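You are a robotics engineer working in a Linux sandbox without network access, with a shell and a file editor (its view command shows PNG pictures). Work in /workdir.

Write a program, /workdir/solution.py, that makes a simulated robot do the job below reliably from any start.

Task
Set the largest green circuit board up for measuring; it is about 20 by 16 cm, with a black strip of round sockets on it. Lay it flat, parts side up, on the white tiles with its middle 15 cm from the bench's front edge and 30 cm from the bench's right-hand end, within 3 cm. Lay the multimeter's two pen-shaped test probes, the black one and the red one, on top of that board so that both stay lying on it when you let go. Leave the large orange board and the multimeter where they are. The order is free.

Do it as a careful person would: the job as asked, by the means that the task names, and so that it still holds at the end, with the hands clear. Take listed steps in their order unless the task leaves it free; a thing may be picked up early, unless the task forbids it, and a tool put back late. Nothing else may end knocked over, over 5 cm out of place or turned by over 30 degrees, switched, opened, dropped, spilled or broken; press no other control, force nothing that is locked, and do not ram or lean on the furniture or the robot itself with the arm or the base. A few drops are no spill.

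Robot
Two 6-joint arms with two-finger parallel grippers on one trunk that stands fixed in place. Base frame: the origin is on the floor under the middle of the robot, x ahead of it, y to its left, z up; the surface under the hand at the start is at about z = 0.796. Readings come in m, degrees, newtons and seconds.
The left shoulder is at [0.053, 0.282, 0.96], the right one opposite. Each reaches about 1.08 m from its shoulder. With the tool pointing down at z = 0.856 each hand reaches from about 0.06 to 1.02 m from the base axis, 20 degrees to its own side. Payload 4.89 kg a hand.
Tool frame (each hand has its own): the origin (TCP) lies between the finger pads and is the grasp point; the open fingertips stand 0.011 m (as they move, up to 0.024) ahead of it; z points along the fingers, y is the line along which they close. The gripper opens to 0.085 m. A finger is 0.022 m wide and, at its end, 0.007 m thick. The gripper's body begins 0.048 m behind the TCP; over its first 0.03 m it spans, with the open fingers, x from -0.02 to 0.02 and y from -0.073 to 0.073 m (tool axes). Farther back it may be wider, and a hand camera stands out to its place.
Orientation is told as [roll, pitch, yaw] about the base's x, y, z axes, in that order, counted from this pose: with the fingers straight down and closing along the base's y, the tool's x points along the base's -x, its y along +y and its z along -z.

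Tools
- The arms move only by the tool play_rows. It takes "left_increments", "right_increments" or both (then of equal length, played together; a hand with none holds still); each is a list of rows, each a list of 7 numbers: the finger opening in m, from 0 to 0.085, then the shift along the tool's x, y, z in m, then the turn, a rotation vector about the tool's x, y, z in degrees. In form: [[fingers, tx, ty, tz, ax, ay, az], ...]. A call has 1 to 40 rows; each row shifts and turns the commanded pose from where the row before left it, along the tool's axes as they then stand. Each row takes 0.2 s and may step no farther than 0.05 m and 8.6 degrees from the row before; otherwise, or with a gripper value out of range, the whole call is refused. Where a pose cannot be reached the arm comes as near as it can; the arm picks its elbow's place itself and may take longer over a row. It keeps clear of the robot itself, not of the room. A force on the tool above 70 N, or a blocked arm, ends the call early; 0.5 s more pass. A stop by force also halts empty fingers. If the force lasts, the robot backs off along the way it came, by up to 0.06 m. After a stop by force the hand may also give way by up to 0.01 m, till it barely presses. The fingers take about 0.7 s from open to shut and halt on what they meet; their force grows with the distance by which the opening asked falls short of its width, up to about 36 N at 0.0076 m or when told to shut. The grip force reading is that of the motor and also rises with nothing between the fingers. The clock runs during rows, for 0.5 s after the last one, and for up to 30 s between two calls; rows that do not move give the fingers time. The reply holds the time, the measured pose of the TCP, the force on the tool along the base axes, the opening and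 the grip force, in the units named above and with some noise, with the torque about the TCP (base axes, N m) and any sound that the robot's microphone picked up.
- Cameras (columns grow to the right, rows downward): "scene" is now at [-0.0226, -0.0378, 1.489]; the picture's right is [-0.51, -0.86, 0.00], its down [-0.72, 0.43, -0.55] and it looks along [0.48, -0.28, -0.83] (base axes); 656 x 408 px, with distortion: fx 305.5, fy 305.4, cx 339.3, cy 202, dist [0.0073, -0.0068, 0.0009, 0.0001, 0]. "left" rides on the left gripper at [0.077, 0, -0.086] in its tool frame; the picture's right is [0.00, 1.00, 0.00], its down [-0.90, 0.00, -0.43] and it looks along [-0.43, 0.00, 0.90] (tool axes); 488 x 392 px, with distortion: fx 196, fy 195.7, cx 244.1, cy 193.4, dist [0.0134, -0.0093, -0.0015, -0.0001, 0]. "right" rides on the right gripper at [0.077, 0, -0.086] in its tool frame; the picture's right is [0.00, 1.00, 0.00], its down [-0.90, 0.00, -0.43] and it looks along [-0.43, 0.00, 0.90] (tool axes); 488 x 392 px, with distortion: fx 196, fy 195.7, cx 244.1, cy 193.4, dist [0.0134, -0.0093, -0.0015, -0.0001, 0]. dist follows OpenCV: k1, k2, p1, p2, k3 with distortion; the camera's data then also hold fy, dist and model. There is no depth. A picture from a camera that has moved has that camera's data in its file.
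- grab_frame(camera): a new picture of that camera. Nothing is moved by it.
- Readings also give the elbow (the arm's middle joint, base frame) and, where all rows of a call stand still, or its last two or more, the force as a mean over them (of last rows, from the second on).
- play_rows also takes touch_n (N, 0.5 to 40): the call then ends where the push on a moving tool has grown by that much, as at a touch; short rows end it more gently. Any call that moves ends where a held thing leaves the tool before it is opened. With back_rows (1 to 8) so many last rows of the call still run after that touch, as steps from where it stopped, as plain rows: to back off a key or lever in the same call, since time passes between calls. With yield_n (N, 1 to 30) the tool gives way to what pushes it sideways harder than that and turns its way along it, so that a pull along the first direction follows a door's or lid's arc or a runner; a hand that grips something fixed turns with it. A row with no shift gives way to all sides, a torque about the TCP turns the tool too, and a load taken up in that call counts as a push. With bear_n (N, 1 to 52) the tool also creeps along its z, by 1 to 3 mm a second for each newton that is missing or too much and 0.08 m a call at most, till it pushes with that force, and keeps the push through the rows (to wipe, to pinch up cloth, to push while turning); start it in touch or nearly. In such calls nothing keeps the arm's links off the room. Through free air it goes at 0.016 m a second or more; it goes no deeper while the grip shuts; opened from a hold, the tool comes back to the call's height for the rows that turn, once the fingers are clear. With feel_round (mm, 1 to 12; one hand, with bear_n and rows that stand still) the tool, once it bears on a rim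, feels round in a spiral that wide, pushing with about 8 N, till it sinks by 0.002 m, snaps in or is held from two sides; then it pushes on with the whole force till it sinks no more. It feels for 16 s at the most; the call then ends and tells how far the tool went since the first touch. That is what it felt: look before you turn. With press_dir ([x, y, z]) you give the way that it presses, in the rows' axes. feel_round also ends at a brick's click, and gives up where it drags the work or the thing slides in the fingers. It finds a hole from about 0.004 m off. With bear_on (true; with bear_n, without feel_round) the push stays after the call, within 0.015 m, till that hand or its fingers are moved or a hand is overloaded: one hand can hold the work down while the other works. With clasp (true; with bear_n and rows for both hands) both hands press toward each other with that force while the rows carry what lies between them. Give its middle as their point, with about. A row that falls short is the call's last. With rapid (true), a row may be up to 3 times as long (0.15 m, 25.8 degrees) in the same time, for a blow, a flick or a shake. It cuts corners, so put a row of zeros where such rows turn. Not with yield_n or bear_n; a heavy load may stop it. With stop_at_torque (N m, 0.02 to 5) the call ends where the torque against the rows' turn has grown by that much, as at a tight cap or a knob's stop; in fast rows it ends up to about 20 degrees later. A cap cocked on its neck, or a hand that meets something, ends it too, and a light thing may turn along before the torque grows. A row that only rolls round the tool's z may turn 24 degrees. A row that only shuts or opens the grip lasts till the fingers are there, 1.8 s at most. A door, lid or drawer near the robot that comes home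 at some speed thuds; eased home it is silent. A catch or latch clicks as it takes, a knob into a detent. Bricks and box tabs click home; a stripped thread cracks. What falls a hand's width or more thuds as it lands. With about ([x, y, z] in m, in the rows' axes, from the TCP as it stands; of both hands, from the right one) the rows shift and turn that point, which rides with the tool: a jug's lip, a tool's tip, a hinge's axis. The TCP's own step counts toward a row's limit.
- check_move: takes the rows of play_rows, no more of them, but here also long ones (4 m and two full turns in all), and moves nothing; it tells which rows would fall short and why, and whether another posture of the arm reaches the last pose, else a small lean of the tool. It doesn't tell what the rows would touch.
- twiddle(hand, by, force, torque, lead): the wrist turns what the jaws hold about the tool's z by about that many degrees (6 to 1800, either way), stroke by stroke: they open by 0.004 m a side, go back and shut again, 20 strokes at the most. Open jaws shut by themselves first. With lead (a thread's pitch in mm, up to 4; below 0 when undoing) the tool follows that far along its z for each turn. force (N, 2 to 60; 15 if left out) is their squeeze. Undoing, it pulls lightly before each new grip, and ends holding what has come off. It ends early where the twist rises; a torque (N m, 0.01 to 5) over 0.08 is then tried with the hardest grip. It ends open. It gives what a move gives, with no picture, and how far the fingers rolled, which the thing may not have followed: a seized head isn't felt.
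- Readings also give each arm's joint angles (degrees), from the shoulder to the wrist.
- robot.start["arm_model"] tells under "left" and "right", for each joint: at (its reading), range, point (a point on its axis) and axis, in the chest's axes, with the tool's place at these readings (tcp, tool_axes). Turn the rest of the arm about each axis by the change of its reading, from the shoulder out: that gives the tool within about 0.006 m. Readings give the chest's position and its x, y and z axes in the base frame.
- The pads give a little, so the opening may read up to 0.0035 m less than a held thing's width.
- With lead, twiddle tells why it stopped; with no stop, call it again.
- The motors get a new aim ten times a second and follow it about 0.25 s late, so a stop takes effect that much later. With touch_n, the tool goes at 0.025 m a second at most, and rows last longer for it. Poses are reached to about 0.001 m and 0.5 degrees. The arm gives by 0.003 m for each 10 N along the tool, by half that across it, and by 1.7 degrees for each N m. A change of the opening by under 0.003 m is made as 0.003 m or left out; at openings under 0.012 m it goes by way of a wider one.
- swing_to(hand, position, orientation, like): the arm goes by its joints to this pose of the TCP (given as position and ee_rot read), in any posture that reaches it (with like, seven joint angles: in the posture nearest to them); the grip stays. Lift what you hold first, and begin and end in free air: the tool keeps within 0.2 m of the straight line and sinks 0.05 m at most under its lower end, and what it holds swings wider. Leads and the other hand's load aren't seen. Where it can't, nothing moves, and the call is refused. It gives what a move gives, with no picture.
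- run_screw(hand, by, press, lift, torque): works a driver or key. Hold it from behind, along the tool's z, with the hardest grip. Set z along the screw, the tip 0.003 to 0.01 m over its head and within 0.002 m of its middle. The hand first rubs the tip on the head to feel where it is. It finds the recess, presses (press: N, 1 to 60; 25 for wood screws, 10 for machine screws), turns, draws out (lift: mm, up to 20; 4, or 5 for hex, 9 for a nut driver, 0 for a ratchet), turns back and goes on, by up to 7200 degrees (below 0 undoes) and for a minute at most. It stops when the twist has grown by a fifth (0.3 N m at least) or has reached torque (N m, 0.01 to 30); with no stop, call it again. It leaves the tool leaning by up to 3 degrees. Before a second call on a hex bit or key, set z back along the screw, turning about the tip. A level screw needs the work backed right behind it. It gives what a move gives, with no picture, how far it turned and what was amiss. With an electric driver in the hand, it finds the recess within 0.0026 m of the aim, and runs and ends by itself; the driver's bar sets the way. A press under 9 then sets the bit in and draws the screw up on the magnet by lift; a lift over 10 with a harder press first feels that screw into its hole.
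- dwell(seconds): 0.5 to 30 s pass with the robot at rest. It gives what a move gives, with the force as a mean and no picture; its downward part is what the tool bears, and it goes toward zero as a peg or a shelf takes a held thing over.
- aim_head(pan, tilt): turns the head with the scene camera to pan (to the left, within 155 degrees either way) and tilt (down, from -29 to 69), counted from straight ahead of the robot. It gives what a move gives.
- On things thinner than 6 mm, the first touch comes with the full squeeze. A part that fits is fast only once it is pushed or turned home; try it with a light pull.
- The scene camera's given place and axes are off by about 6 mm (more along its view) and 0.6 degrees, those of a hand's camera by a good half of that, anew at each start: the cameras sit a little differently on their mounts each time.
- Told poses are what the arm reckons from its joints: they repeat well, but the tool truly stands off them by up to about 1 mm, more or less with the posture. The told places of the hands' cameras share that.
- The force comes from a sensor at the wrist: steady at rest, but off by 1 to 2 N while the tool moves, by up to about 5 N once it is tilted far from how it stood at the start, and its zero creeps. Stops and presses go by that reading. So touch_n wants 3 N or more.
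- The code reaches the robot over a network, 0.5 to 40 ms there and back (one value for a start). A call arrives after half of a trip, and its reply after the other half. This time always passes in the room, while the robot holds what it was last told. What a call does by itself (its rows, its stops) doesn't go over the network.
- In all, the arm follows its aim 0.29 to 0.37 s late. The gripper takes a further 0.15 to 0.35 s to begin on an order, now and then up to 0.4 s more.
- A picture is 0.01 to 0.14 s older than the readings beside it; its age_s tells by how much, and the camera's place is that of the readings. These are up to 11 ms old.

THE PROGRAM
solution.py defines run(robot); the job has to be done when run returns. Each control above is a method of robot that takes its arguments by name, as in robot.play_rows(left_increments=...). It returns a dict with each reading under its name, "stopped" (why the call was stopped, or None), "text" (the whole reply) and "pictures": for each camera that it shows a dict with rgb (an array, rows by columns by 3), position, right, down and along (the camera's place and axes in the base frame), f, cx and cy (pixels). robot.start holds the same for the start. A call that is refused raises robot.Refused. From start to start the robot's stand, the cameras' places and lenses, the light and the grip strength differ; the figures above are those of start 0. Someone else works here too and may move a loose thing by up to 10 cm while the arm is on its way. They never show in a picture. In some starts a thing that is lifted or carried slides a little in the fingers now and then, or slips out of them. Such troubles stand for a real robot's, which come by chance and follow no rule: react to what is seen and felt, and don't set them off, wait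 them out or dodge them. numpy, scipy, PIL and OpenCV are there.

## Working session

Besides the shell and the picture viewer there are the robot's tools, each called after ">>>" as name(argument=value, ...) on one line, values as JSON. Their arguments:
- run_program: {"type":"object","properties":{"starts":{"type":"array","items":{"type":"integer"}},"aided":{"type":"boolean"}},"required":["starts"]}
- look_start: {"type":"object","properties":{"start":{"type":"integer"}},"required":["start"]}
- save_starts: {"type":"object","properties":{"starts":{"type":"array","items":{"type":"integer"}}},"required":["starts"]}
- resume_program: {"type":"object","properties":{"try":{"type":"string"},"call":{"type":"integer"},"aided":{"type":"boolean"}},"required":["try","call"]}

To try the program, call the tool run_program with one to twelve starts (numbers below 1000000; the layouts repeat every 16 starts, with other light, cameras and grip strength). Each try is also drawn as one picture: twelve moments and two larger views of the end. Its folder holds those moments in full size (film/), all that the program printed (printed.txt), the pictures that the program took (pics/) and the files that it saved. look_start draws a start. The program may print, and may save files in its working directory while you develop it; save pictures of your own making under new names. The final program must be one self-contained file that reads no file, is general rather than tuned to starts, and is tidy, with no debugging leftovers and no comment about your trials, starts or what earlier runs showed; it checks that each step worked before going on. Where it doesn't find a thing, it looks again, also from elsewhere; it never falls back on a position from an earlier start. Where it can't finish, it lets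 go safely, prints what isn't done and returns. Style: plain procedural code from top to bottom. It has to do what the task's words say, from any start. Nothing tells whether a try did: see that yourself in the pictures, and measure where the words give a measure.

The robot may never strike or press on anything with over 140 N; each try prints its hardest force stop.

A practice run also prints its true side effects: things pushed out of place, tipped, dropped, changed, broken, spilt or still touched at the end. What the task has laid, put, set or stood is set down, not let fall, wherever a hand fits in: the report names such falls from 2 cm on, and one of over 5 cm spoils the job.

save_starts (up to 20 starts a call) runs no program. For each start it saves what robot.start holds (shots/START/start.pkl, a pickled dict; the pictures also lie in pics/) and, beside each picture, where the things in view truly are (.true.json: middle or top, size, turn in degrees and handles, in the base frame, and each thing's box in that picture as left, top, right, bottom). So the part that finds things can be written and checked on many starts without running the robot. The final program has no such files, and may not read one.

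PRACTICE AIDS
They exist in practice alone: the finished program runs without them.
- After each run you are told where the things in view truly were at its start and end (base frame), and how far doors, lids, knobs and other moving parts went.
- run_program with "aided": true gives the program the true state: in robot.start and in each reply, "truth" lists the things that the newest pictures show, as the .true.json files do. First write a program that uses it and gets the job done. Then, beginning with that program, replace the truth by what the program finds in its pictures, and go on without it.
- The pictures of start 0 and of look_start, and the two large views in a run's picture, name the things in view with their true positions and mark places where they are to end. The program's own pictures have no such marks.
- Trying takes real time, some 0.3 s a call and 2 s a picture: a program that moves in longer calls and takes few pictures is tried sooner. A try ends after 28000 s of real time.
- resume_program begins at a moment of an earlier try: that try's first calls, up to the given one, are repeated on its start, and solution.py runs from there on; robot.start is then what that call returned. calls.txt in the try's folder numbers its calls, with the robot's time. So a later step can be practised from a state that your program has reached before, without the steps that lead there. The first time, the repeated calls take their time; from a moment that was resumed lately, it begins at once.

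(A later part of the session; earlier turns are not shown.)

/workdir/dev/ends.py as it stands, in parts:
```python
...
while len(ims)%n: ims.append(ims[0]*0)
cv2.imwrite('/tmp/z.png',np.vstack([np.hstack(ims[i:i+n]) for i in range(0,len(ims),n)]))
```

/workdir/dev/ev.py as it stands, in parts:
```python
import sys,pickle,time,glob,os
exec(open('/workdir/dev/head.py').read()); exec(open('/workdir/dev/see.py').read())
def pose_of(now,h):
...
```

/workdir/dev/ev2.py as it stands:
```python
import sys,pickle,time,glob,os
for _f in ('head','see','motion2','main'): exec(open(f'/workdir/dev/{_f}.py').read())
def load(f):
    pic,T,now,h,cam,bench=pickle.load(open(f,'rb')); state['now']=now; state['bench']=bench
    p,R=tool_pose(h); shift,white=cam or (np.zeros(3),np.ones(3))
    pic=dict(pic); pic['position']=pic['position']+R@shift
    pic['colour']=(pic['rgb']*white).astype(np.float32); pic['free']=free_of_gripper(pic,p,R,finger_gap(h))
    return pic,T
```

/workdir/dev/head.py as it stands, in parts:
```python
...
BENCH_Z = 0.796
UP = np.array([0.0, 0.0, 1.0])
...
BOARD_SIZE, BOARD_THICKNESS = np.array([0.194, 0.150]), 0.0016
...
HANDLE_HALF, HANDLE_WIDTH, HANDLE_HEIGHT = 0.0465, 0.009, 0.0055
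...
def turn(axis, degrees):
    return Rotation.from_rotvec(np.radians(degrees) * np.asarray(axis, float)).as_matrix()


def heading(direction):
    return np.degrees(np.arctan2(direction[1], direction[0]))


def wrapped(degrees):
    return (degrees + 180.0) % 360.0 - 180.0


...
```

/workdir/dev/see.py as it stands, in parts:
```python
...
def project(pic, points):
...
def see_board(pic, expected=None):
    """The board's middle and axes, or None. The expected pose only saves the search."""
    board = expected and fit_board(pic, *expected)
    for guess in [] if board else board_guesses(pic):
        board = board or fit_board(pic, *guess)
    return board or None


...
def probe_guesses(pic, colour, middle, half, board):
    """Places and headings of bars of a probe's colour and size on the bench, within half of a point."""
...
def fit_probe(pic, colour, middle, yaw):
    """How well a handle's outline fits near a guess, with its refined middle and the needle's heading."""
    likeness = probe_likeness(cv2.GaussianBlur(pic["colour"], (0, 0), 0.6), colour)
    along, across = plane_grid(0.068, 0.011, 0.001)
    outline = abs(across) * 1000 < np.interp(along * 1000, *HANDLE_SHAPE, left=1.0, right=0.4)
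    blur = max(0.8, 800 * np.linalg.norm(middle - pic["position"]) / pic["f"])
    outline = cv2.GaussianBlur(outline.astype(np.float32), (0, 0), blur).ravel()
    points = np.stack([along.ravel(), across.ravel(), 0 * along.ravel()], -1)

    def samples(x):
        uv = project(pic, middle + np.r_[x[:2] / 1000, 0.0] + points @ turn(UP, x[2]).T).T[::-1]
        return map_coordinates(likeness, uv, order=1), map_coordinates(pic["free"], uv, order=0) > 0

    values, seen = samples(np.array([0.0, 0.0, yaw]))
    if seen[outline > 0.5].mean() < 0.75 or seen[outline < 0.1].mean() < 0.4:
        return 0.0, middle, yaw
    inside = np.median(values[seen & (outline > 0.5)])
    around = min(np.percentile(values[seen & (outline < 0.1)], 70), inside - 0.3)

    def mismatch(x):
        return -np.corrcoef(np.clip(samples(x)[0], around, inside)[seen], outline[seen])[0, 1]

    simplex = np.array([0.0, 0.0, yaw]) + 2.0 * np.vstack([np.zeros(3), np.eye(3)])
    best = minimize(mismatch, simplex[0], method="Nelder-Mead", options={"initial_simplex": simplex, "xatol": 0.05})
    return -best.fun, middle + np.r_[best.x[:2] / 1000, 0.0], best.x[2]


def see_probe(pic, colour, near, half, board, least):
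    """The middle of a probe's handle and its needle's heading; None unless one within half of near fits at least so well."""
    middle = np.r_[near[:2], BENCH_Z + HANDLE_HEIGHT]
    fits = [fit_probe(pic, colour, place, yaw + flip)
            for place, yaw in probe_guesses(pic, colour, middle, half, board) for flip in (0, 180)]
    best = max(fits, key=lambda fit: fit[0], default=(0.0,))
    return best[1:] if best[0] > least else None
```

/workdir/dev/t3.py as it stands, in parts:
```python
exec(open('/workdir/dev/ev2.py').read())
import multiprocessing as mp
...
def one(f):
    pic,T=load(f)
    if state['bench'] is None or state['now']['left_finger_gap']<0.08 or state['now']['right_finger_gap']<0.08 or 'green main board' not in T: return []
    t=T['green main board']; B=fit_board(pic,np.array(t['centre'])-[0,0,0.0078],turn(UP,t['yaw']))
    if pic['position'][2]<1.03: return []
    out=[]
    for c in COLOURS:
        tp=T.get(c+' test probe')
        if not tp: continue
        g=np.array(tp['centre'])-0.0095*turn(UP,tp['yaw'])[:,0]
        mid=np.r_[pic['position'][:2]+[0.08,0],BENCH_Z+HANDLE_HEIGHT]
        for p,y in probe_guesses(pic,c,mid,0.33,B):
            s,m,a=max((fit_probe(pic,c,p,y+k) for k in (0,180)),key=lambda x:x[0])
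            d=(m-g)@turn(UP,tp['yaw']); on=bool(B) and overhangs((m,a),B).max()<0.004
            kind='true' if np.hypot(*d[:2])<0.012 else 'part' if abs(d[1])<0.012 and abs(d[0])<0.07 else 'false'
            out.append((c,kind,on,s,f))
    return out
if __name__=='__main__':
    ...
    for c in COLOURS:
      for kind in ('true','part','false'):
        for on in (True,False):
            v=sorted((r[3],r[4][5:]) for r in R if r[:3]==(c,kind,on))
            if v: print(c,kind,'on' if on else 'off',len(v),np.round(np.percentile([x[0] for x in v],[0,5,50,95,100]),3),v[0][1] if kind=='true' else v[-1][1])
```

```bash
cd /workdir; python3 - <<'E'
s=open('dev/see.py').read()
s=s.replace('''    return -best.fun, middle + np.r_[best.x[:2] / 1000, 0.0], best.x[2]
''','''    beside_needle = seen & (along > HANDLE_HALF + 0.004).ravel() & (abs(across) < 0.0035).ravel()
    runs_on = (np.clip(samples(best.x)[0], around, inside) - around)[beside_needle].sum() / max(beside_needle.sum(), 1)
    return -best.fun - 0.2 * runs_on / (inside - around), middle + np.r_[best.x[:2] / 1000, 0.0], best.x[2]
''').replace('''"""How well a handle's outline fits near a guess, with its refined middle and the needle's heading."""''','''"""How well a handle's outline fits near a guess and ends at the needle, with its refined middle and heading."""''')
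i=s.index('    best = max(fits, key')
s=s[:i]+'''    score, middle, yaw = max(fits, key=lambda fit: fit[0], default=(0.0, None, None))
    if score < least:
        return None
    if board and (np.abs((middle - board[0]) @ board[1])[:2] < BOARD_SIZE / 2).all():
        ray = middle - pic["position"]
        middle = middle + ray * (board[0][2] + HANDLE_HEIGHT + 0.001 - middle[2]) / ray[2]
    return middle, yaw
'''
open('dev/see.py','w').write(s)
t=open('dev/t3.py').read()
t=t.replace("            s,m,a=max((fit_probe(pic,c,p,y+k) for k in (0,180)),key=lambda x:x[0])\n","            ff=sorted((fit_probe(pic,c,p,y+k) for k in (0,180)),key=lambda x:-x[0]); s,m,a=ff[0]\n")
t=t.replace("kind='true' if np.hypot(*d[:2])<0.012","kind='true' if np.hypot(*d[:2])<0.012 and abs(wrapped(2*(a-tp['yaw'])))<16")
t=t.replace("            out.append((c,kind,on,s,f))\n","            if kind=='true' and s>0.75: out.append((c,'dir',on,(s-ff[1][0])*(1 if abs(wrapped(a-tp['yaw']))<90 else -1),f))\n            out.append((c,kind,on,s,f))\n")
t=t.replace("('true','part','false')","('true','dir','false')").replace("kind=='true' else","kind!='false' else")
open('dev/t3.py','w').write(t)
E
OMP_NUM_THREADS=1 python3 dev/t3.py runs/008_* runs/009_* runs/012_*
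```

```text
black true on 51 [0.508 0.626 0.889 0.929 0.933] 009_start107/p17.pkl
black true off 86 [0.344 0.556 0.957 0.976 0.981] 009_start108/p14.pkl
black dir on 40 [0.018 0.025 0.047 0.119 0.297] 008_start100/p25.pkl
black dir off 76 [0.018 0.033 0.049 0.128 0.401] 012_start121/p29.pkl
black false on 135 [0.347 0.441 0.633 0.767 0.796] 009_start109/p14.pkl
black false off 532 [0.    0.443 0.633 0.794 0.88 ] 009_start107/p05.pkl
red true on 71 [0.326 0.383 0.637 0.981 0.981] 012_start124/p30.pkl
red true off 152 [0.327 0.409 0.632 0.983 0.988] 012_start122/p38.pkl
red dir on 23 [-0.794  0.008  0.012  0.015  0.016] 008_start101/p20.pkl
red dir off 74 [-0.884  0.012  0.015  0.019  0.02 ] 012_start122/p44.pkl
red false on 94 [0.396 0.454 0.647 0.667 0.694] 012_start122/p14.pkl
red false off 92 [-0.123 -0.082  0.424  0.718  0.738] 009_start108/p05.pkl
```

```bash
cd /workdir; cat > /tmp/v.py <<'E'
exec(open('/workdir/dev/ev2.py').read())
ims=[]
for f in sys.argv[1:]:
    pic,T=load('runs/'+f); B=see_board(pic)
    mid=np.r_[pic['position'][:2]+[0.08,0],BENCH_Z+HANDLE_HEIGHT]
    im=cv2.resize(np.ascontiguousarray(pic['rgb'][:,:,::-1]),None,fx=1.5,fy=1.5,interpolation=cv2.INTER_CUBIC)
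    for i,(p,y) in enumerate(probe_guesses(pic,'black',mid,0.33,B)):
        f=max((fit_probe(pic,'black',p,y+a) for a in (0,180)),key=lambda x:x[0])
        if f[0]<0.72: continue
        a=turn(UP,f[2])[:,0]*0.0465
        uv=(project(pic,[f[1]-a,f[1]+a])*1.5+0.25).astype(int)
        cv2.line(im,tuple(uv[0]),tuple(uv[1]),(255,0,255),1); cv2.putText(im,f'{f[0]:.2f}',tuple(uv[1]),0,0.5,(0,0,255),2)
    ims.append(im[:400])
cv2.imwrite('/tmp/z.png',np.hstack(ims))
E
python3 /tmp/v.py 009_start107/p05.pkl 009_start109/p14.pkl
```

```text
(no output)
```

View /tmp/z.png

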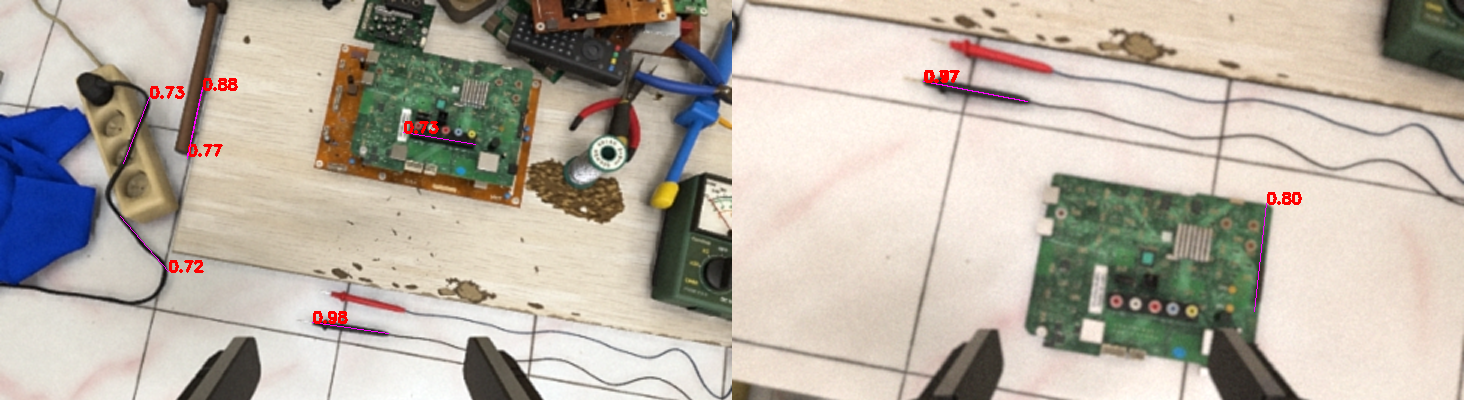

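```bash
cd /workdir; ls; ls dev; cat dev/build.sh; wc -l dev/*.py; cat dev/head.py
```

```text
dev
pics
runs
shots
solution.py
start0
tab.py
H.npy
ba.py
base.py
build.sh
cal.py
cam.py
ends.py
ev.py
ev2.py
head.py
hm.py
kin.py
main.py
mont.py
motion.py
motion2.py
old_aided.py
scen.py
see.py
sum.py
t.py
t2.py
t3.py
wrap.py
cd /workdir
{ cat dev/head.py | sed -e :a -e '/^\n*$/{$d;N;ba' -e '}'; for f in see motion2 main $@; do printf '\n\n'; cat dev/$f.py | sed -e :a -e '/^\n*$/{$d;N;ba' -e '}'; done; } > solution.py
python3 -c "import ast;ast.parse(open('solution.py').read())"; wc -l solution.py
   35 dev/ba.py
   67 dev/base.py
   39 dev/cal.py
   16 dev/cam.py
    9 dev/ends.py
   13 dev/ev.py
    8 dev/ev2.py
   89 dev/head.py
   33 dev/hm.py
   31 dev/kin.py
  356 dev/main.py
    7 dev/mont.py
  100 dev/motion.py
  141 dev/motion2.py
  194 dev/old_aided.py
   52 dev/scen.py
  294 dev/see.py
   13 dev/sum.py
   11 dev/t.py
   27 dev/t2.py
   29 dev/t3.py
   51 dev/wrap.py
 1615 total
"""Lay the green main board on the tiles near the bench's corner and both test probes on top of it."""
import cv2
import numpy as np
from scipy.ndimage import map_coordinates
from scipy.optimize import least_squares, minimize
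from scipy.spatial.distance import cdist
from scipy.spatial.transform import Rotation

BENCH_Z = 0.796
UP = np.array([0.0, 0.0, 1.0])
DOWNWARD = np.diag([-1.0, 1.0, -1.0])
HANDS, COLOURS = ("left", "right"), ("black", "red")
ROUNDS = 20

# Places on the bench count from its front right corner: inward, leftward and up (m).
GOAL, STAND_BY = (0.15, 0.30), (0.12, 0.60)
BARE_TILES = [(0.15, 0.54, 0.155), (0.13, 0.68, 0.155), (0.13, 0.18, 0.155)]
OVERVIEW, GOAL_VIEW = (0.28, 0.46, 0.25), (0.09, 0.33, 0.14)
MORE_VIEWS = [(0.18, 0.46, 0.16), (0.38, 0.44, 0.17), (0.05, 0.30, 0.22), (0.22, 0.20, 0.22), (0.20, 0.80, 0.28)]
SPARE_BEDS = [(0.26, 0.47, 90.0), (0.29, 0.47, 90.0), (0.27, 0.33, 90.0)]

# Places of the hands in the base frame: out of each other's way, and for the right one to look for the bench's corner.
REST = {"left": (0.48, 0.52, 1.08), "right": (0.50, -0.52, 1.05)}
CORNER_VIEWS = [(0.50, -0.30, 1.05), (0.55, -0.20, 0.95), REST["right"],
                (0.65, -0.42, 1.12), (0.62, -0.65, 1.12), (0.42, -0.40, 1.15)]

OPEN, STRIP_OPEN, PROBE_OPEN, RELEASE = 0.085, 0.080, 0.019, 0.007
PAD_HALF_WIDTH, PAD_THICKNESS = 0.011, 0.0075

# The board's own frame lies in the middle of its top face: u along the long side, v away from the socket side,
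# the third axis up. A part is (u, v, height, length, width, round, colour, its centre's colour, colour round it), in mm.
BOARD_SIZE, BOARD_THICKNESS = np.array([0.194, 0.150]), 0.0016
GREEN, BLACK, METAL = (55, 105, 70), (28, 28, 28), (190, 185, 180)
COPPER, GOLD, TEAL, BLUE = (125, 80, 55), (205, 170, 85), (75, 170, 150), (50, 130, 200)
SOCKETS = [(-23.6, -27.4, 15.9, 8.8, 8.8, True, (175, 110, 110), (100, 30, 35), BLACK),
           (-8.6, -26.9, 15.9, 8.8, 8.8, True, METAL, (110, 105, 100), BLACK),
           (7.1, -26.4, 15.9, 8.8, 8.8, True, (175, 110, 110), (100, 30, 35), BLACK),
           (21.3, -25.7, 15.9, 8.8, 8.8, True, (130, 140, 155), (55, 70, 90), BLACK),
           (36.5, -25.1, 15.9, 8.8, 8.8, True, (170, 160, 95), (95, 85, 20), BLACK)]
MARKS = SOCKETS + [(-40.4, -18.9, 0.0, 11.0, 40.0, False, METAL, (160, 160, 160), GREEN),
                   (31.9, 32.3, 6.7, 28.8, 28.8, False, METAL, METAL, GREEN),
                   (-3.0, 14.0, 1.4, 8.5, 9.5, False, TEAL, TEAL, BLACK),
                   (10.0, 35.2, 1.2, 7.5, 7.5, False, METAL, METAL, GREEN),
                   (36.1, -59.6, 0.0, 11.0, 8.5, True, BLUE, BLUE, GREEN),
                   (73.0, 0.0, 0.0, 6.0, 6.0, True, GOLD, GOLD, GREEN),
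                   (73.0, -16.0, 0.0, 6.0, 6.0, True, GOLD, GOLD, GREEN),
                   (-83.5, 41.0, 0.0, 9.0, 9.0, True, METAL, COPPER, GREEN),
                   (59.7, 55.7, 0.0, 9.0, 9.0, True, METAL, COPPER, GREEN),
                   (83.1, 57.8, 0.0, 9.0, 9.0, True, METAL, COPPER, GREEN),
                   (83.4, 40.8, 0.0, 9.0, 9.0, True, METAL, COPPER, GREEN),
                   (-39.0, -55.0, 3.8, 17.6, 17.6, False, METAL, METAL, GREEN),
                   (63.4, -47.7, 7.0, 22.0, 19.7, False, METAL, METAL, GREEN)]
DARK_PARTS = [(6.6, -26.3, 8.0, 75.0, 17.0, False, BLACK, BLACK, GREEN),
              (-20.2, -8.1, 8.0, 14.4, 6.7, False, BLACK, BLACK, GREEN),
              (1.8, -5.8, 8.0, 10.5, 11.5, False, BLACK, BLACK, GREEN),
              (65.0, -24.4, 12.0, 10.0, 10.0, True, BLACK, BLACK, GREEN)]
STRIP_MIDDLE, STRIP_TURN, STRIP_LENGTH = np.array([0.0066, -0.0263, 0.0]), 2.3, 0.076

# A probe's plastic handle as radius over length (mm), from the lead's end over the finger guard to the needle.
HANDLE_SHAPE = np.array([(-46.5, 2.0), (-38, 4.0), (27, 4.7), (30, 7.0), (32, 7.0), (35, 3.8), (46.5, 2.8)]).T
HANDLE_HALF, HANDLE_WIDTH, HANDLE_HEIGHT = 0.0465, 0.009, 0.0055
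STATIONS = np.linspace(-HANDLE_HALF, HANDLE_HALF, 31)
# Flat stretches of the board with room for a probe and the fingers: u, v (m) and the needle's heading.
PROBE_BEDS = [(-0.038, 0.0125, 206.0), (-0.021, 0.049, 188.0), (-0.066, 0.008, 270.0), (0.075, 0.027, 270.0)]

state = {}


def turn(axis, degrees):
    return Rotation.from_rotvec(np.radians(degrees) * np.asarray(axis, float)).as_matrix()


def heading(direction):
    return np.degrees(np.arctan2(direction[1], direction[0]))


def wrapped(degrees):
    return (degrees + 180.0) % 360.0 - 180.0


def other_of(pair, one):
    return pair[1 - pair.index(one)]


def tip_reach(gap):
    """How far the fingertips stand ahead of the TCP: they swing forward as they shut."""
    return 0.024 - 0.013 * (gap / OPEN) ** 2.5
```

```bash
cd /workdir; cat dev/see.py
```

```text
# ---------------------------------------------------------------- pictures

def project(pic, points):
    d = np.asarray(points, float) - pic["position"]
    depth = np.maximum(d @ pic["along"], 1e-3)
    x, y = np.clip(d @ pic["right"] / depth, -1.6, 1.6), np.clip(d @ pic["down"] / depth, -1.6, 1.6)
    k1, k2, p1, p2, k3 = pic.get("dist", np.zeros(5))
    r2 = x * x + y * y
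    k = 1 + r2 * (k1 + r2 * (k2 + r2 * k3))
    u = x * k + 2 * p1 * x * y + p2 * (r2 + 2 * x * x)
    v = y * k + p1 * (r2 + 2 * y * y) + 2 * p2 * x * y
    return np.stack([u * pic["f"] + pic["cx"], v * pic.get("fy", pic["f"]) + pic["cy"]], -1)


def free_of_gripper(pic, p, R, gap):
    """Mask of the pixels that the hand's own gripper does not hide."""
    free = np.ones(pic["rgb"].shape[:2], np.uint8)
    tip = tip_reach(gap)
    pieces = [[(0.03, -0.04, 0.04, -0.052), (0.03, -0.04, 0.04, -0.07)]]
    for side in (-1, 1):
        inner, outer = side * (gap / 2 - 0.0005), side * (gap / 2 + PAD_THICKNESS + 0.001)
        pieces.append([(0.012, inner, outer, tip + 0.001), (0.012, inner, outer, tip - 0.04)])
        pieces.append([(0.009, inner, outer + side * 0.005, tip - 0.011), (0.012, inner, side * 0.07, -0.05),
                       (0.022, inner, side * 0.075, -0.065)])
    for piece in pieces:
        corners = np.array([(s * x, y, z) for x, y0, y1, z in piece for y in (y0, y1) for s in (-1, 1)])
        cv2.fillConvexPoly(free, cv2.convexHull(project(pic, corners @ R.T + p).round().astype(np.int32)), 0)
    return free


def plane_grid(half_x, half_y, cell):
    xs, ys = (np.arange(-round(half / cell), round(half / cell) + 1) * cell for half in (half_x, half_y))
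    return np.meshgrid(xs, ys)


def flatten(pic, origin, axes, half_x, half_y, cell):
    """The picture as it lies on a plane (columns along axes[:, 0], rows along axes[:, 1]), and where it is valid."""
    x, y = plane_grid(half_x, half_y, cell)
    uv = project(pic, origin + x[..., None] * axes[:, 0] + y[..., None] * axes[:, 1]).astype(np.float32)
    image = cv2.remap(pic["colour"], uv, None, cv2.INTER_LINEAR, borderMode=cv2.BORDER_REPLICATE)
    return image, cv2.remap(pic["free"], uv, None, cv2.INTER_NEAREST) > 0


def peak(score):
    """Column and row of a map's maximum, between the cells, and its value."""
    row, col = np.unravel_index(score.argmax(), score.shape)
    place = np.array([col, row], float)
    if 0 < row < score.shape[0] - 1 and 0 < col < score.shape[1] - 1:
        for i, (a, b, c) in enumerate((score[row, col - 1:col + 2], score[row - 1:row + 2, col])):
            place[i] += 0.5 * (a - c) / min(a - 2 * b + c, -1e-9)
    return place, score[row, col]


def camera_shift(pic, p, R, gap):
    """How far a hand camera sits off its told place (tool axes), from the open pads' outline against the tiles."""
    w, g, t, z = PAD_HALF_WIDTH, gap / 2, PAD_THICKNESS, tip_reach(gap)
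    edges = [((w, g + 0.0015, z), (w, g + t - 0.0015, z), (0, 0, 1)),
             ((w - 0.003, g, z), (-w + 0.006, g, z), (0, -1, 0)),
             ((w, g + t, z - 0.002), (w, g + t, z - 0.011), (0, 1, 0)),
             ((-w, g, z - 0.006), (-w, g, z - 0.024), (0, -1, 0))]
    mirrors = np.array([[1, -1, 1], [1, 1, 1]])
    points = np.vstack([np.linspace(a, b, 5) * m for m in mirrors for a, b, _ in edges])
    outward = np.vstack([np.tile(n, (5, 1)) * m for m in mirrors for _, _, n in edges])
    grey = cv2.GaussianBlur(pic["rgb"].astype(np.float32).mean(2), (0, 0), 1.0)
    grey = np.minimum(grey / np.median(grey), 1.0)

    def contrast(shift):
        inner, outer = (project(pic, (points + s * outward - shift[..., None, :]) @ R.T + p) for s in (-0.001, 0.001))
        inner, outer = (map_coordinates(grey, [uv[..., 1], uv[..., 0]], order=1) for uv in (inner, outer))
        return (outer - inner).mean(-1)

    steps = np.arange(-0.012, 0.0121, 0.0012)
    shifts = np.stack(np.meshgrid(steps, steps, 1.6 * steps), -1).reshape(-1, 3)
    first = shifts[contrast(shifts).argmax()]
    simplex = first + 0.001 * np.vstack([np.zeros(3), np.eye(3)])
    best = minimize(lambda s: -contrast(s), first, method="Nelder-Mead", options={"initial_simplex": simplex, "xatol": 2e-5})
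    return best.x, -best.fun


# ---------------------------------------------------------------- the bench's corner

def edge_steps(pic, origin, axes, half, cell):
    """Steps in brightness across the plane's two axes, with thin lines such as joints and leads taken out."""
    image, valid = flatten(pic, origin, axes, half, half, cell)
    level = np.log(cv2.GaussianBlur(image.mean(2), (0, 0), 0.7) + 20)
    level = cv2.morphologyEx(level, cv2.MORPH_CLOSE, np.ones((7, 7)))
    valid = cv2.erode(valid.astype(np.uint8), np.ones((9, 9)))
    kernel = np.array([[-1, -1, 0, 1, 1]], np.float32) / 2
    return [np.clip(cv2.filter2D(level, -1, k), 0, cap) * valid / cap for k, cap in ((kernel, 0.15), (kernel.T, 0.06))]


def see_corner(pics):
    """The bench's front right corner and its axes (inward, leftward). Only edges at the top's height agree in all views."""
    origin = np.mean([pic["position"] for pic in pics], 0)
    origin[2] = BENCH_Z
    half, cell, length = 0.45, 0.002, 100
    arm = np.r_[np.zeros(length), np.ones(length + 1)].astype(np.float32)[None] / (length + 1)
    best = (0.0, None, None)
    for yaw in np.arange(-12.0, 12.1, 1.5):
        axes = turn(UP, yaw)
        views = np.array([edge_steps(pic, origin, axes, half, cell) for pic in pics])
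        front, end = np.sort(views, 0)[-2]
        front = cv2.filter2D(front, -1, arm.T, borderType=cv2.BORDER_CONSTANT)
        end = cv2.filter2D(end, -1, arm, borderType=cv2.BORDER_CONSTANT)
        place, score = peak(cv2.GaussianBlur(front * end, (0, 0), 1.0))
        if score > best[0]:
            best = (score, origin + axes[:, :2] @ (place * cell - half), axes)
    return best[1:] if best[0] > 0.15 else None


# ---------------------------------------------------------------- the board

def spread_on(part, u, v):
    """How far out on a part the points u, v (mm, board frame) lie: 0 in its middle, 1 on its rim."""
    a, b = (u - part[0]) / (part[3] / 2), (v - part[1]) / (part[4] / 2)
    return np.hypot(a, b) if part[5] else np.maximum(abs(a), abs(b))


def board_guesses(pic):
    """Places where a drawing of the whole board fits the picture best, at any heading."""
    cell, half = 0.003, 0.45
    x, y = plane_grid(0.105, 0.105, cell)
    drawings = []
    for yaw in range(0, 360, 6):
        u, v, _ = np.moveaxis(np.stack([x, y, 0 * x], -1) @ turn(UP, yaw) * 1000, -1, 0)
        drawing = np.full(x.shape + (3,), GREEN, np.float32)
        for part in DARK_PARTS + MARKS:
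            drawing[spread_on(part, u, v) < 1] = part[6]
        inside = (abs(u) < BOARD_SIZE[0] * 500) & (abs(v) < BOARD_SIZE[1] * 500)
        detail = np.log(cv2.GaussianBlur(drawing.mean(2), (0, 0), 0.9) + 20)
        detail = (detail - detail[inside].mean()) * inside
        drawings.append((yaw, detail / np.linalg.norm(detail), inside.astype(np.float32) / inside.sum()))
    guesses = []
    for height in (0.005, 0.02, 0.035):
        origin = np.r_[pic["position"][:2], BENCH_Z + height]
        image, valid = flatten(pic, origin, np.eye(3), half, half, cell / 2)
        image = cv2.GaussianBlur(image, (0, 0), 1.5)[::2, ::2]
        valid = valid[::2, ::2]
        green = ((image[..., 1] > 1.12 * image[..., 0]) & (image[..., 1] > 1.05 * image[..., 2]) & valid).astype(np.float32)
        if green.sum() < 500:
            continue
        level = np.log(image.mean(2) + 20)
        level = (level - np.median(level[green > 0])) * valid
        found = []
        for yaw, detail, inside in drawings:
            mean, square, share = (cv2.filter2D(m, -1, inside) for m in (level, level * level, green))
            spread = np.sqrt(np.maximum(square - mean * mean, 0.02) * np.count_nonzero(inside))
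            place, score = peak(cv2.filter2D(level, -1, detail) / spread * np.minimum(share, 0.6) / 0.6)
            found.append((score, origin + np.r_[place * cell - half, -0.003], turn(UP, yaw)))
        guesses += sorted(found, key=lambda g: -g[0])[:2]
    return [g[1:] for g in sorted(guesses, key=lambda g: -g[0]) if g[0] > 0.2]


def match_marks(pic, origin, axes, reach):
    """The marks seen within reach of where the pose puts them: their numbers and their pixels."""
    cell = 0.00075
    blur = max(0.0009, 0.7 * np.linalg.norm(origin - pic["position"]) / pic["f"]) / cell
    numbers, pixels = [], []
    for number, part in enumerate(MARKS):
        half = np.array(part[3:5]) / 2000 + 0.003
        x, y = plane_grid(*half, cell)
        out = spread_on(part, x * 1000 + part[0], y * 1000 + part[1])[..., None]
        drawing = np.where(out < 0.55, part[7], np.where(out < 1, part[6], part[8])).astype(np.float32)
        drawing, shape = cv2.GaussianBlur(drawing, (0, 0), blur), (out[..., 0] < 1).astype(np.float32)
        middle = origin + axes @ np.array(part[:3]) / 1000
        image, valid = flatten(pic, middle, axes, *(half + reach), cell)
        scores = cv2.matchTemplate(image, drawing, cv2.TM_CCOEFF_NORMED)
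        hidden = cv2.matchTemplate((~valid).astype(np.float32), shape / shape.sum(), cv2.TM_CCORR)
        place, score = peak(scores)
        offset = (place - (np.array(scores.shape[::-1]) - 1) / 2) * cell
        if score > 0.55 and np.abs(offset).max() < reach - cell and hidden[round(place[1]), round(place[0])] < 0.05:
            numbers.append(number)
            pixels.append(project(pic, middle + axes[:, :2] @ offset))
    return np.array(numbers, int), np.array(pixels)


def fit_board(pic, origin, axes, needed=8):
    """The board's pose, refined from a guess by its marks; None unless enough of them agree."""
    for reach, slack in ((0.009, 0.0015), (0.005, 0.001), (0.003, 0.0006)):
        numbers, pixels = match_marks(pic, origin, axes, reach)
        if len(numbers) < needed:
            return None
        marks = np.array([MARKS[n][:3] for n in numbers]) / 1000
        scale = np.linalg.norm(origin - pic["position"]) / pic["f"]

        def misfit(x):
            moved = Rotation.from_rotvec(x[3:]).as_matrix() @ axes
            errors = (project(pic, origin + x[:3] + marks @ moved.T) - pixels) * scale
            return np.r_[errors.ravel(), x[3:5] * 0.004]

        fit = least_squares(misfit, np.zeros(6), loss="cauchy", f_scale=slack, x_scale=[1, 1, 1, 10, 10, 10])
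        origin, axes = origin + fit.x[:3], Rotation.from_rotvec(fit.x[3:]).as_matrix() @ axes
    agree = np.linalg.norm(fit.fun[:-2].reshape(-1, 2), axis=1) < max(0.0015, scale)
    enough = agree.sum() >= needed and (numbers[agree] < len(SOCKETS)).sum() >= 2
    return (origin, axes) if enough and axes[2, 2] > 0.7 else None


def see_board(pic, expected=None):
    """The board's middle and axes, or None. The expected pose only saves the search."""
    board = expected and fit_board(pic, *expected)
    for guess in [] if board else board_guesses(pic):
        board = board or fit_board(pic, *guess)
    return board or None


# ---------------------------------------------------------------- the probes

def probe_likeness(image, colour):
    levels = np.log(image + 12)
    if colour == "black":
        return levels.min(-1) - 2 * levels.max(-1)
    red, green, blue = np.moveaxis(levels, -1, 0)
    return red - green - 0.7 * abs(green - blue)


def disc(cells):
    return cv2.getStructuringElement(cv2.MORPH_ELLIPSE, (cells, cells))


def probe_guesses(pic, colour, middle, half, board):
    """Places and headings of bars of a probe's colour and size on the bench, within half of a point."""
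    cell = 0.0015
    image, valid = flatten(pic, middle, np.eye(3), half, half, cell)
    x, y = plane_grid(half, half, cell)
    points = np.stack([x, y, 0 * x], -1) + middle
    corner, bench_axes = state["bench"]
    valid &= (((points - corner) @ bench_axes)[..., :2] > 0.005).all(-1)
    likeness = cv2.GaussianBlur(probe_likeness(image, colour), (0, 0), 0.6)
    bars = cv2.morphologyEx(likeness, cv2.MORPH_OPEN, disc(3)) - cv2.morphologyEx(likeness, cv2.MORPH_OPEN, disc(13))
    bars = (np.clip(bars / 0.7, 0, 1) * valid).astype(np.float32)
    if board and colour == "black":
        u, v, _ = np.moveaxis((points - board[0]) @ board[1] * 1000, -1, 0)
        for part in DARK_PARTS:
            bars[spread_on(part, u, v) < 1.2] *= 0.3
    x, y = plane_grid(0.063, 0.063, cell)
    yaws, scores = np.arange(0, 180, 4), []
    for yaw in yaws:
        along, across, _ = np.abs(np.moveaxis(np.stack([x, y, 0 * x], -1) @ turn(UP, yaw), -1, 0))
        body = (along < HANDLE_HALF - 0.004) & (across < 0.0022)
        flanks = (along < HANDLE_HALF) & (abs(across - 0.011) < 0.002)
        ends = (abs(along - HANDLE_HALF - 0.01) < 0.006) & (across < 0.0022)
        kernel = body / body.sum() - 0.7 * flanks / flanks.sum() - 0.5 * ends / ends.sum()
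        scores.append(cv2.filter2D(bars, -1, kernel.astype(np.float32), borderType=cv2.BORDER_CONSTANT))
    score, yaw = np.max(scores, 0), yaws[np.argmax(scores, 0)]
    guesses = []
    while score.max() > 0.3 and len(guesses) < 8:
        best = np.unravel_index(score.argmax(), score.shape)
        guesses.append((points[best], yaw[best]))
        along, across, _ = np.abs(np.moveaxis((points - points[best]) @ turn(UP, yaw[best]), -1, 0))
        score[(along < HANDLE_HALF) & (across < 0.012)] = 0
    return guesses


def fit_probe(pic, colour, middle, yaw):
    """How well a handle's outline fits near a guess and ends at the needle, with its refined middle and heading."""
    likeness = probe_likeness(cv2.GaussianBlur(pic["colour"], (0, 0), 0.6), colour)
    along, across = plane_grid(0.068, 0.011, 0.001)
    outline = abs(across) * 1000 < np.interp(along * 1000, *HANDLE_SHAPE, left=1.0, right=0.4)
    blur = max(0.8, 800 * np.linalg.norm(middle - pic["position"]) / pic["f"])
    outline = cv2.GaussianBlur(outline.astype(np.float32), (0, 0), blur).ravel()
    points = np.stack([along.ravel(), across.ravel(), 0 * along.ravel()], -1)

    def samples(x):
        uv = project(pic, middle + np.r_[x[:2] / 1000, 0.0] + points @ turn(UP, x[2]).T).T[::-1]
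        return map_coordinates(likeness, uv, order=1), map_coordinates(pic["free"], uv, order=0) > 0

    values, seen = samples(np.array([0.0, 0.0, yaw]))
    if seen[outline > 0.5].mean() < 0.75 or seen[outline < 0.1].mean() < 0.4:
        return 0.0, middle, yaw
    inside = np.median(values[seen & (outline > 0.5)])
    around = min(np.percentile(values[seen & (outline < 0.1)], 70), inside - 0.3)

    def mismatch(x):
        return -np.corrcoef(np.clip(samples(x)[0], around, inside)[seen], outline[seen])[0, 1]

    simplex = np.array([0.0, 0.0, yaw]) + 2.0 * np.vstack([np.zeros(3), np.eye(3)])
    best = minimize(mismatch, simplex[0], method="Nelder-Mead", options={"initial_simplex": simplex, "xatol": 0.05})
    beside_needle = seen & (along > HANDLE_HALF + 0.004).ravel() & (abs(across) < 0.0035).ravel()
    runs_on = (np.clip(samples(best.x)[0], around, inside) - around)[beside_needle].sum() / max(beside_needle.sum(), 1)
    return -best.fun - 0.2 * runs_on / (inside - around), middle + np.r_[best.x[:2] / 1000, 0.0], best.x[2]


def see_probe(pic, colour, near, half, board, least):
    """The middle of a probe's handle and its needle's heading; None unless one within half of near fits at least so well."""
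    middle = np.r_[near[:2], BENCH_Z + HANDLE_HEIGHT]
    fits = [fit_probe(pic, colour, place, yaw + flip)
            for place, yaw in probe_guesses(pic, colour, middle, half, board) for flip in (0, 180)]
    score, middle, yaw = max(fits, key=lambda fit: fit[0], default=(0.0, None, None))
    if score < least:
        return None
    if board and (np.abs((middle - board[0]) @ board[1])[:2] < BOARD_SIZE / 2).all():
        ray = middle - pic["position"]
        middle = middle + ray * (board[0][2] + HANDLE_HEIGHT + 0.001 - middle[2]) / ray[2]
    return middle, yaw
```

```bash
cd /workdir; cat dev/motion2.py
```

```text
# ---------------------------------------------------------------- moving an arm

def tool_pose(hand):
    now = state["now"]
    R = Rotation.from_euler("xyz", now[hand + "_ee_rot"], degrees=True).as_matrix() @ DOWNWARD
    return np.array(now[hand + "_position"], float), R


def joints(hand):
    return np.array(state["now"][hand + "_joint angles"], float)


def finger_gap(hand):
    return state["now"][hand + "_finger_gap"]


def forward(hand, q):
    """The tool's place, its axes and the arm's Jacobian at these joint angles."""
    model = state["model"][hand]
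    R, t = np.array(state["now"]["chest axes"], float).T, np.array(state["now"]["chest position"], float)
    axes, points = [], []
    for axis, point, angle in zip(model["axis"], model["point"], q - model["at"]):
        axes.append(R @ axis)
        points.append(R @ point + t)
        step = turn(axis, angle)
        t, R = t + R @ (point - step @ point), R @ step
    p = R @ model["tcp"] + t
    return p, R @ np.array(model["tool_axes"]).T, np.vstack([np.cross(axes, p - points).T, np.array(axes).T])


def solve(hand, p, R):
    """Joint angles for a tool pose, with the elbow still bent and the wrist's roll within its range; else None."""
    low, high = np.array(state["model"][hand]["range"], float).T
    low[3], low[6], high[6] = 14.0, -720.0, 720.0
    q = joints(hand)
    for _ in range(50):
        p_now, R_now, J = forward(hand, q)
        error = np.r_[p - p_now, Rotation.from_matrix(R @ R_now.T).as_rotvec()]
        if np.abs(error).max() < 3e-4:
            q[6] = wrapped(q[6])
            return q if abs(q[6]) < 173.5 else None
        step = np.degrees(J.T @ np.linalg.solve(J @ J.T + 1e-4 * np.eye(6), error))
        q = np.clip(q + step * min(1.0, 20.0 / np.abs(step).max()), low, high)
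    return None


def can_follow(hand, poses):
    """Whether the hand reaches these poses one after another without unwinding its wrist."""
    rolls = []
    for pose in poses:
        q = solve(hand, *pose)
        if q is None:
            return False
        rolls.append(q[6])
    return np.abs(np.diff(rolls)).max() < 170


def play(robot, hand, poses, **options):
    """Take the tool through these poses, a row each; False if the move was stopped."""
    rows = []
    p0, R0 = tool_pose(hand)
    for p, R in poses:
        spin = np.degrees(Rotation.from_matrix(R0.T @ R).as_rotvec())
        rows.append([float(v) for v in (state["opening"][hand], *(R0.T @ (p - p0)), *spin)])
        p0, R0 = p, R
    for i in range(0, len(rows), 40):
        state["now"] = robot.play_rows(**{hand + "_increments": rows[i:i + 40]}, **options)
        if state["now"]["stopped"]:
            return False
    return True


def glide(robot, hand, p, R=None, step=0.02, **options):
    """Move along a straight line."""
    p0, R0 = tool_pose(hand)
    spin = np.zeros(3) if R is None else Rotation.from_matrix(R0.T @ R).as_rotvec()
    n = int(np.ceil(max(1e-6, np.linalg.norm(p - p0) / step, np.degrees(np.linalg.norm(spin)) / 4.0)))
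    poses = [(p0 + (p - p0) * s, R0 @ Rotation.from_rotvec(spin * s).as_matrix()) for s in np.arange(1, n + 1) / n]
    return play(robot, hand, poses, **options)


def back_off(robot, hand):
    """Draw a hand that is low over the bench back along its fingers."""
    p, R = tool_pose(hand)
    if p[2] < BENCH_Z + 0.1:
        glide(robot, hand, p - 0.08 * R[:, 2], step=0.012)


def travel(robot, hand, p, R, opening=OPEN):
    """Move an empty hand by its joints, never below the straight line; False if it does not get there."""
    back_off(robot, hand)
    q0, q1 = joints(hand), solve(hand, p, R)
    if q1 is None:
        return False
    state["opening"][hand] = opening
    p0, _ = tool_pose(hand)
    slack = p0 - forward(hand, q0)[0]
    n = int(np.ceil(max(1e-6, np.linalg.norm(p - p0) / 0.03, np.linalg.norm(q1 - q0) / 6.0)))
    while True:
        poses = [tool_pose(hand)]
        for s in np.arange(1, n + 1) / n:
            p_s, R_s, _ = forward(hand, q0 + (q1 - q0) * s)
            p_s = p_s + slack * (1 - s)
            p_s[2] = max(p_s[2], p0[2] + (p[2] - p0[2]) * s)
            poses.append((p_s, R_s))
        if all(np.linalg.norm(b[0] - a[0]) < 0.045 and Rotation.from_matrix(a[1].T @ b[1]).magnitude() < np.radians(8.0)
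               for a, b in zip(poses, poses[1:])):
            return play(robot, hand, poses[1:]) and np.linalg.norm(tool_pose(hand)[0] - p) < 0.02
        n += 2


def set_fingers(robot, hand, opening):
    state["opening"][hand] = opening
    play(robot, hand, [tool_pose(hand)])
    return finger_gap(hand)


def feel_down(robot, hand, z):
    """Sink till the tool meets something, gently where the TCP nears height z; tells how far above z it stopped."""
    for above, step, force in ((0.008, 0.003, 5.0), (-0.008, 0.001, 3.0)):
        p, _ = tool_pose(hand)
        if p[2] > z + above and not glide(robot, hand, np.r_[p[:2], z + above], step=step, touch_n=force):
            break
    return tool_pose(hand)[0][2] - z


def holds(hand):
    return state["opening"][hand] == 0.0 and finger_gap(hand) > HANDLE_WIDTH / 2


def set_down(robot, hand, z):
    """Lower a load till it bears. A first touch well above z may only be its sagging end, so feel once more."""
    early = feel_down(robot, hand, z)
    return feel_down(robot, hand, z) if early > 0.003 and holds(hand) else early


def let_go(robot, hand):
    """Open just enough to free what the hand holds, and draw it back."""
    if holds(hand):
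        set_fingers(robot, hand, OPEN if finger_gap(hand) > STRIP_LENGTH / 2 else finger_gap(hand) + RELEASE)
    back_off(robot, hand)
```

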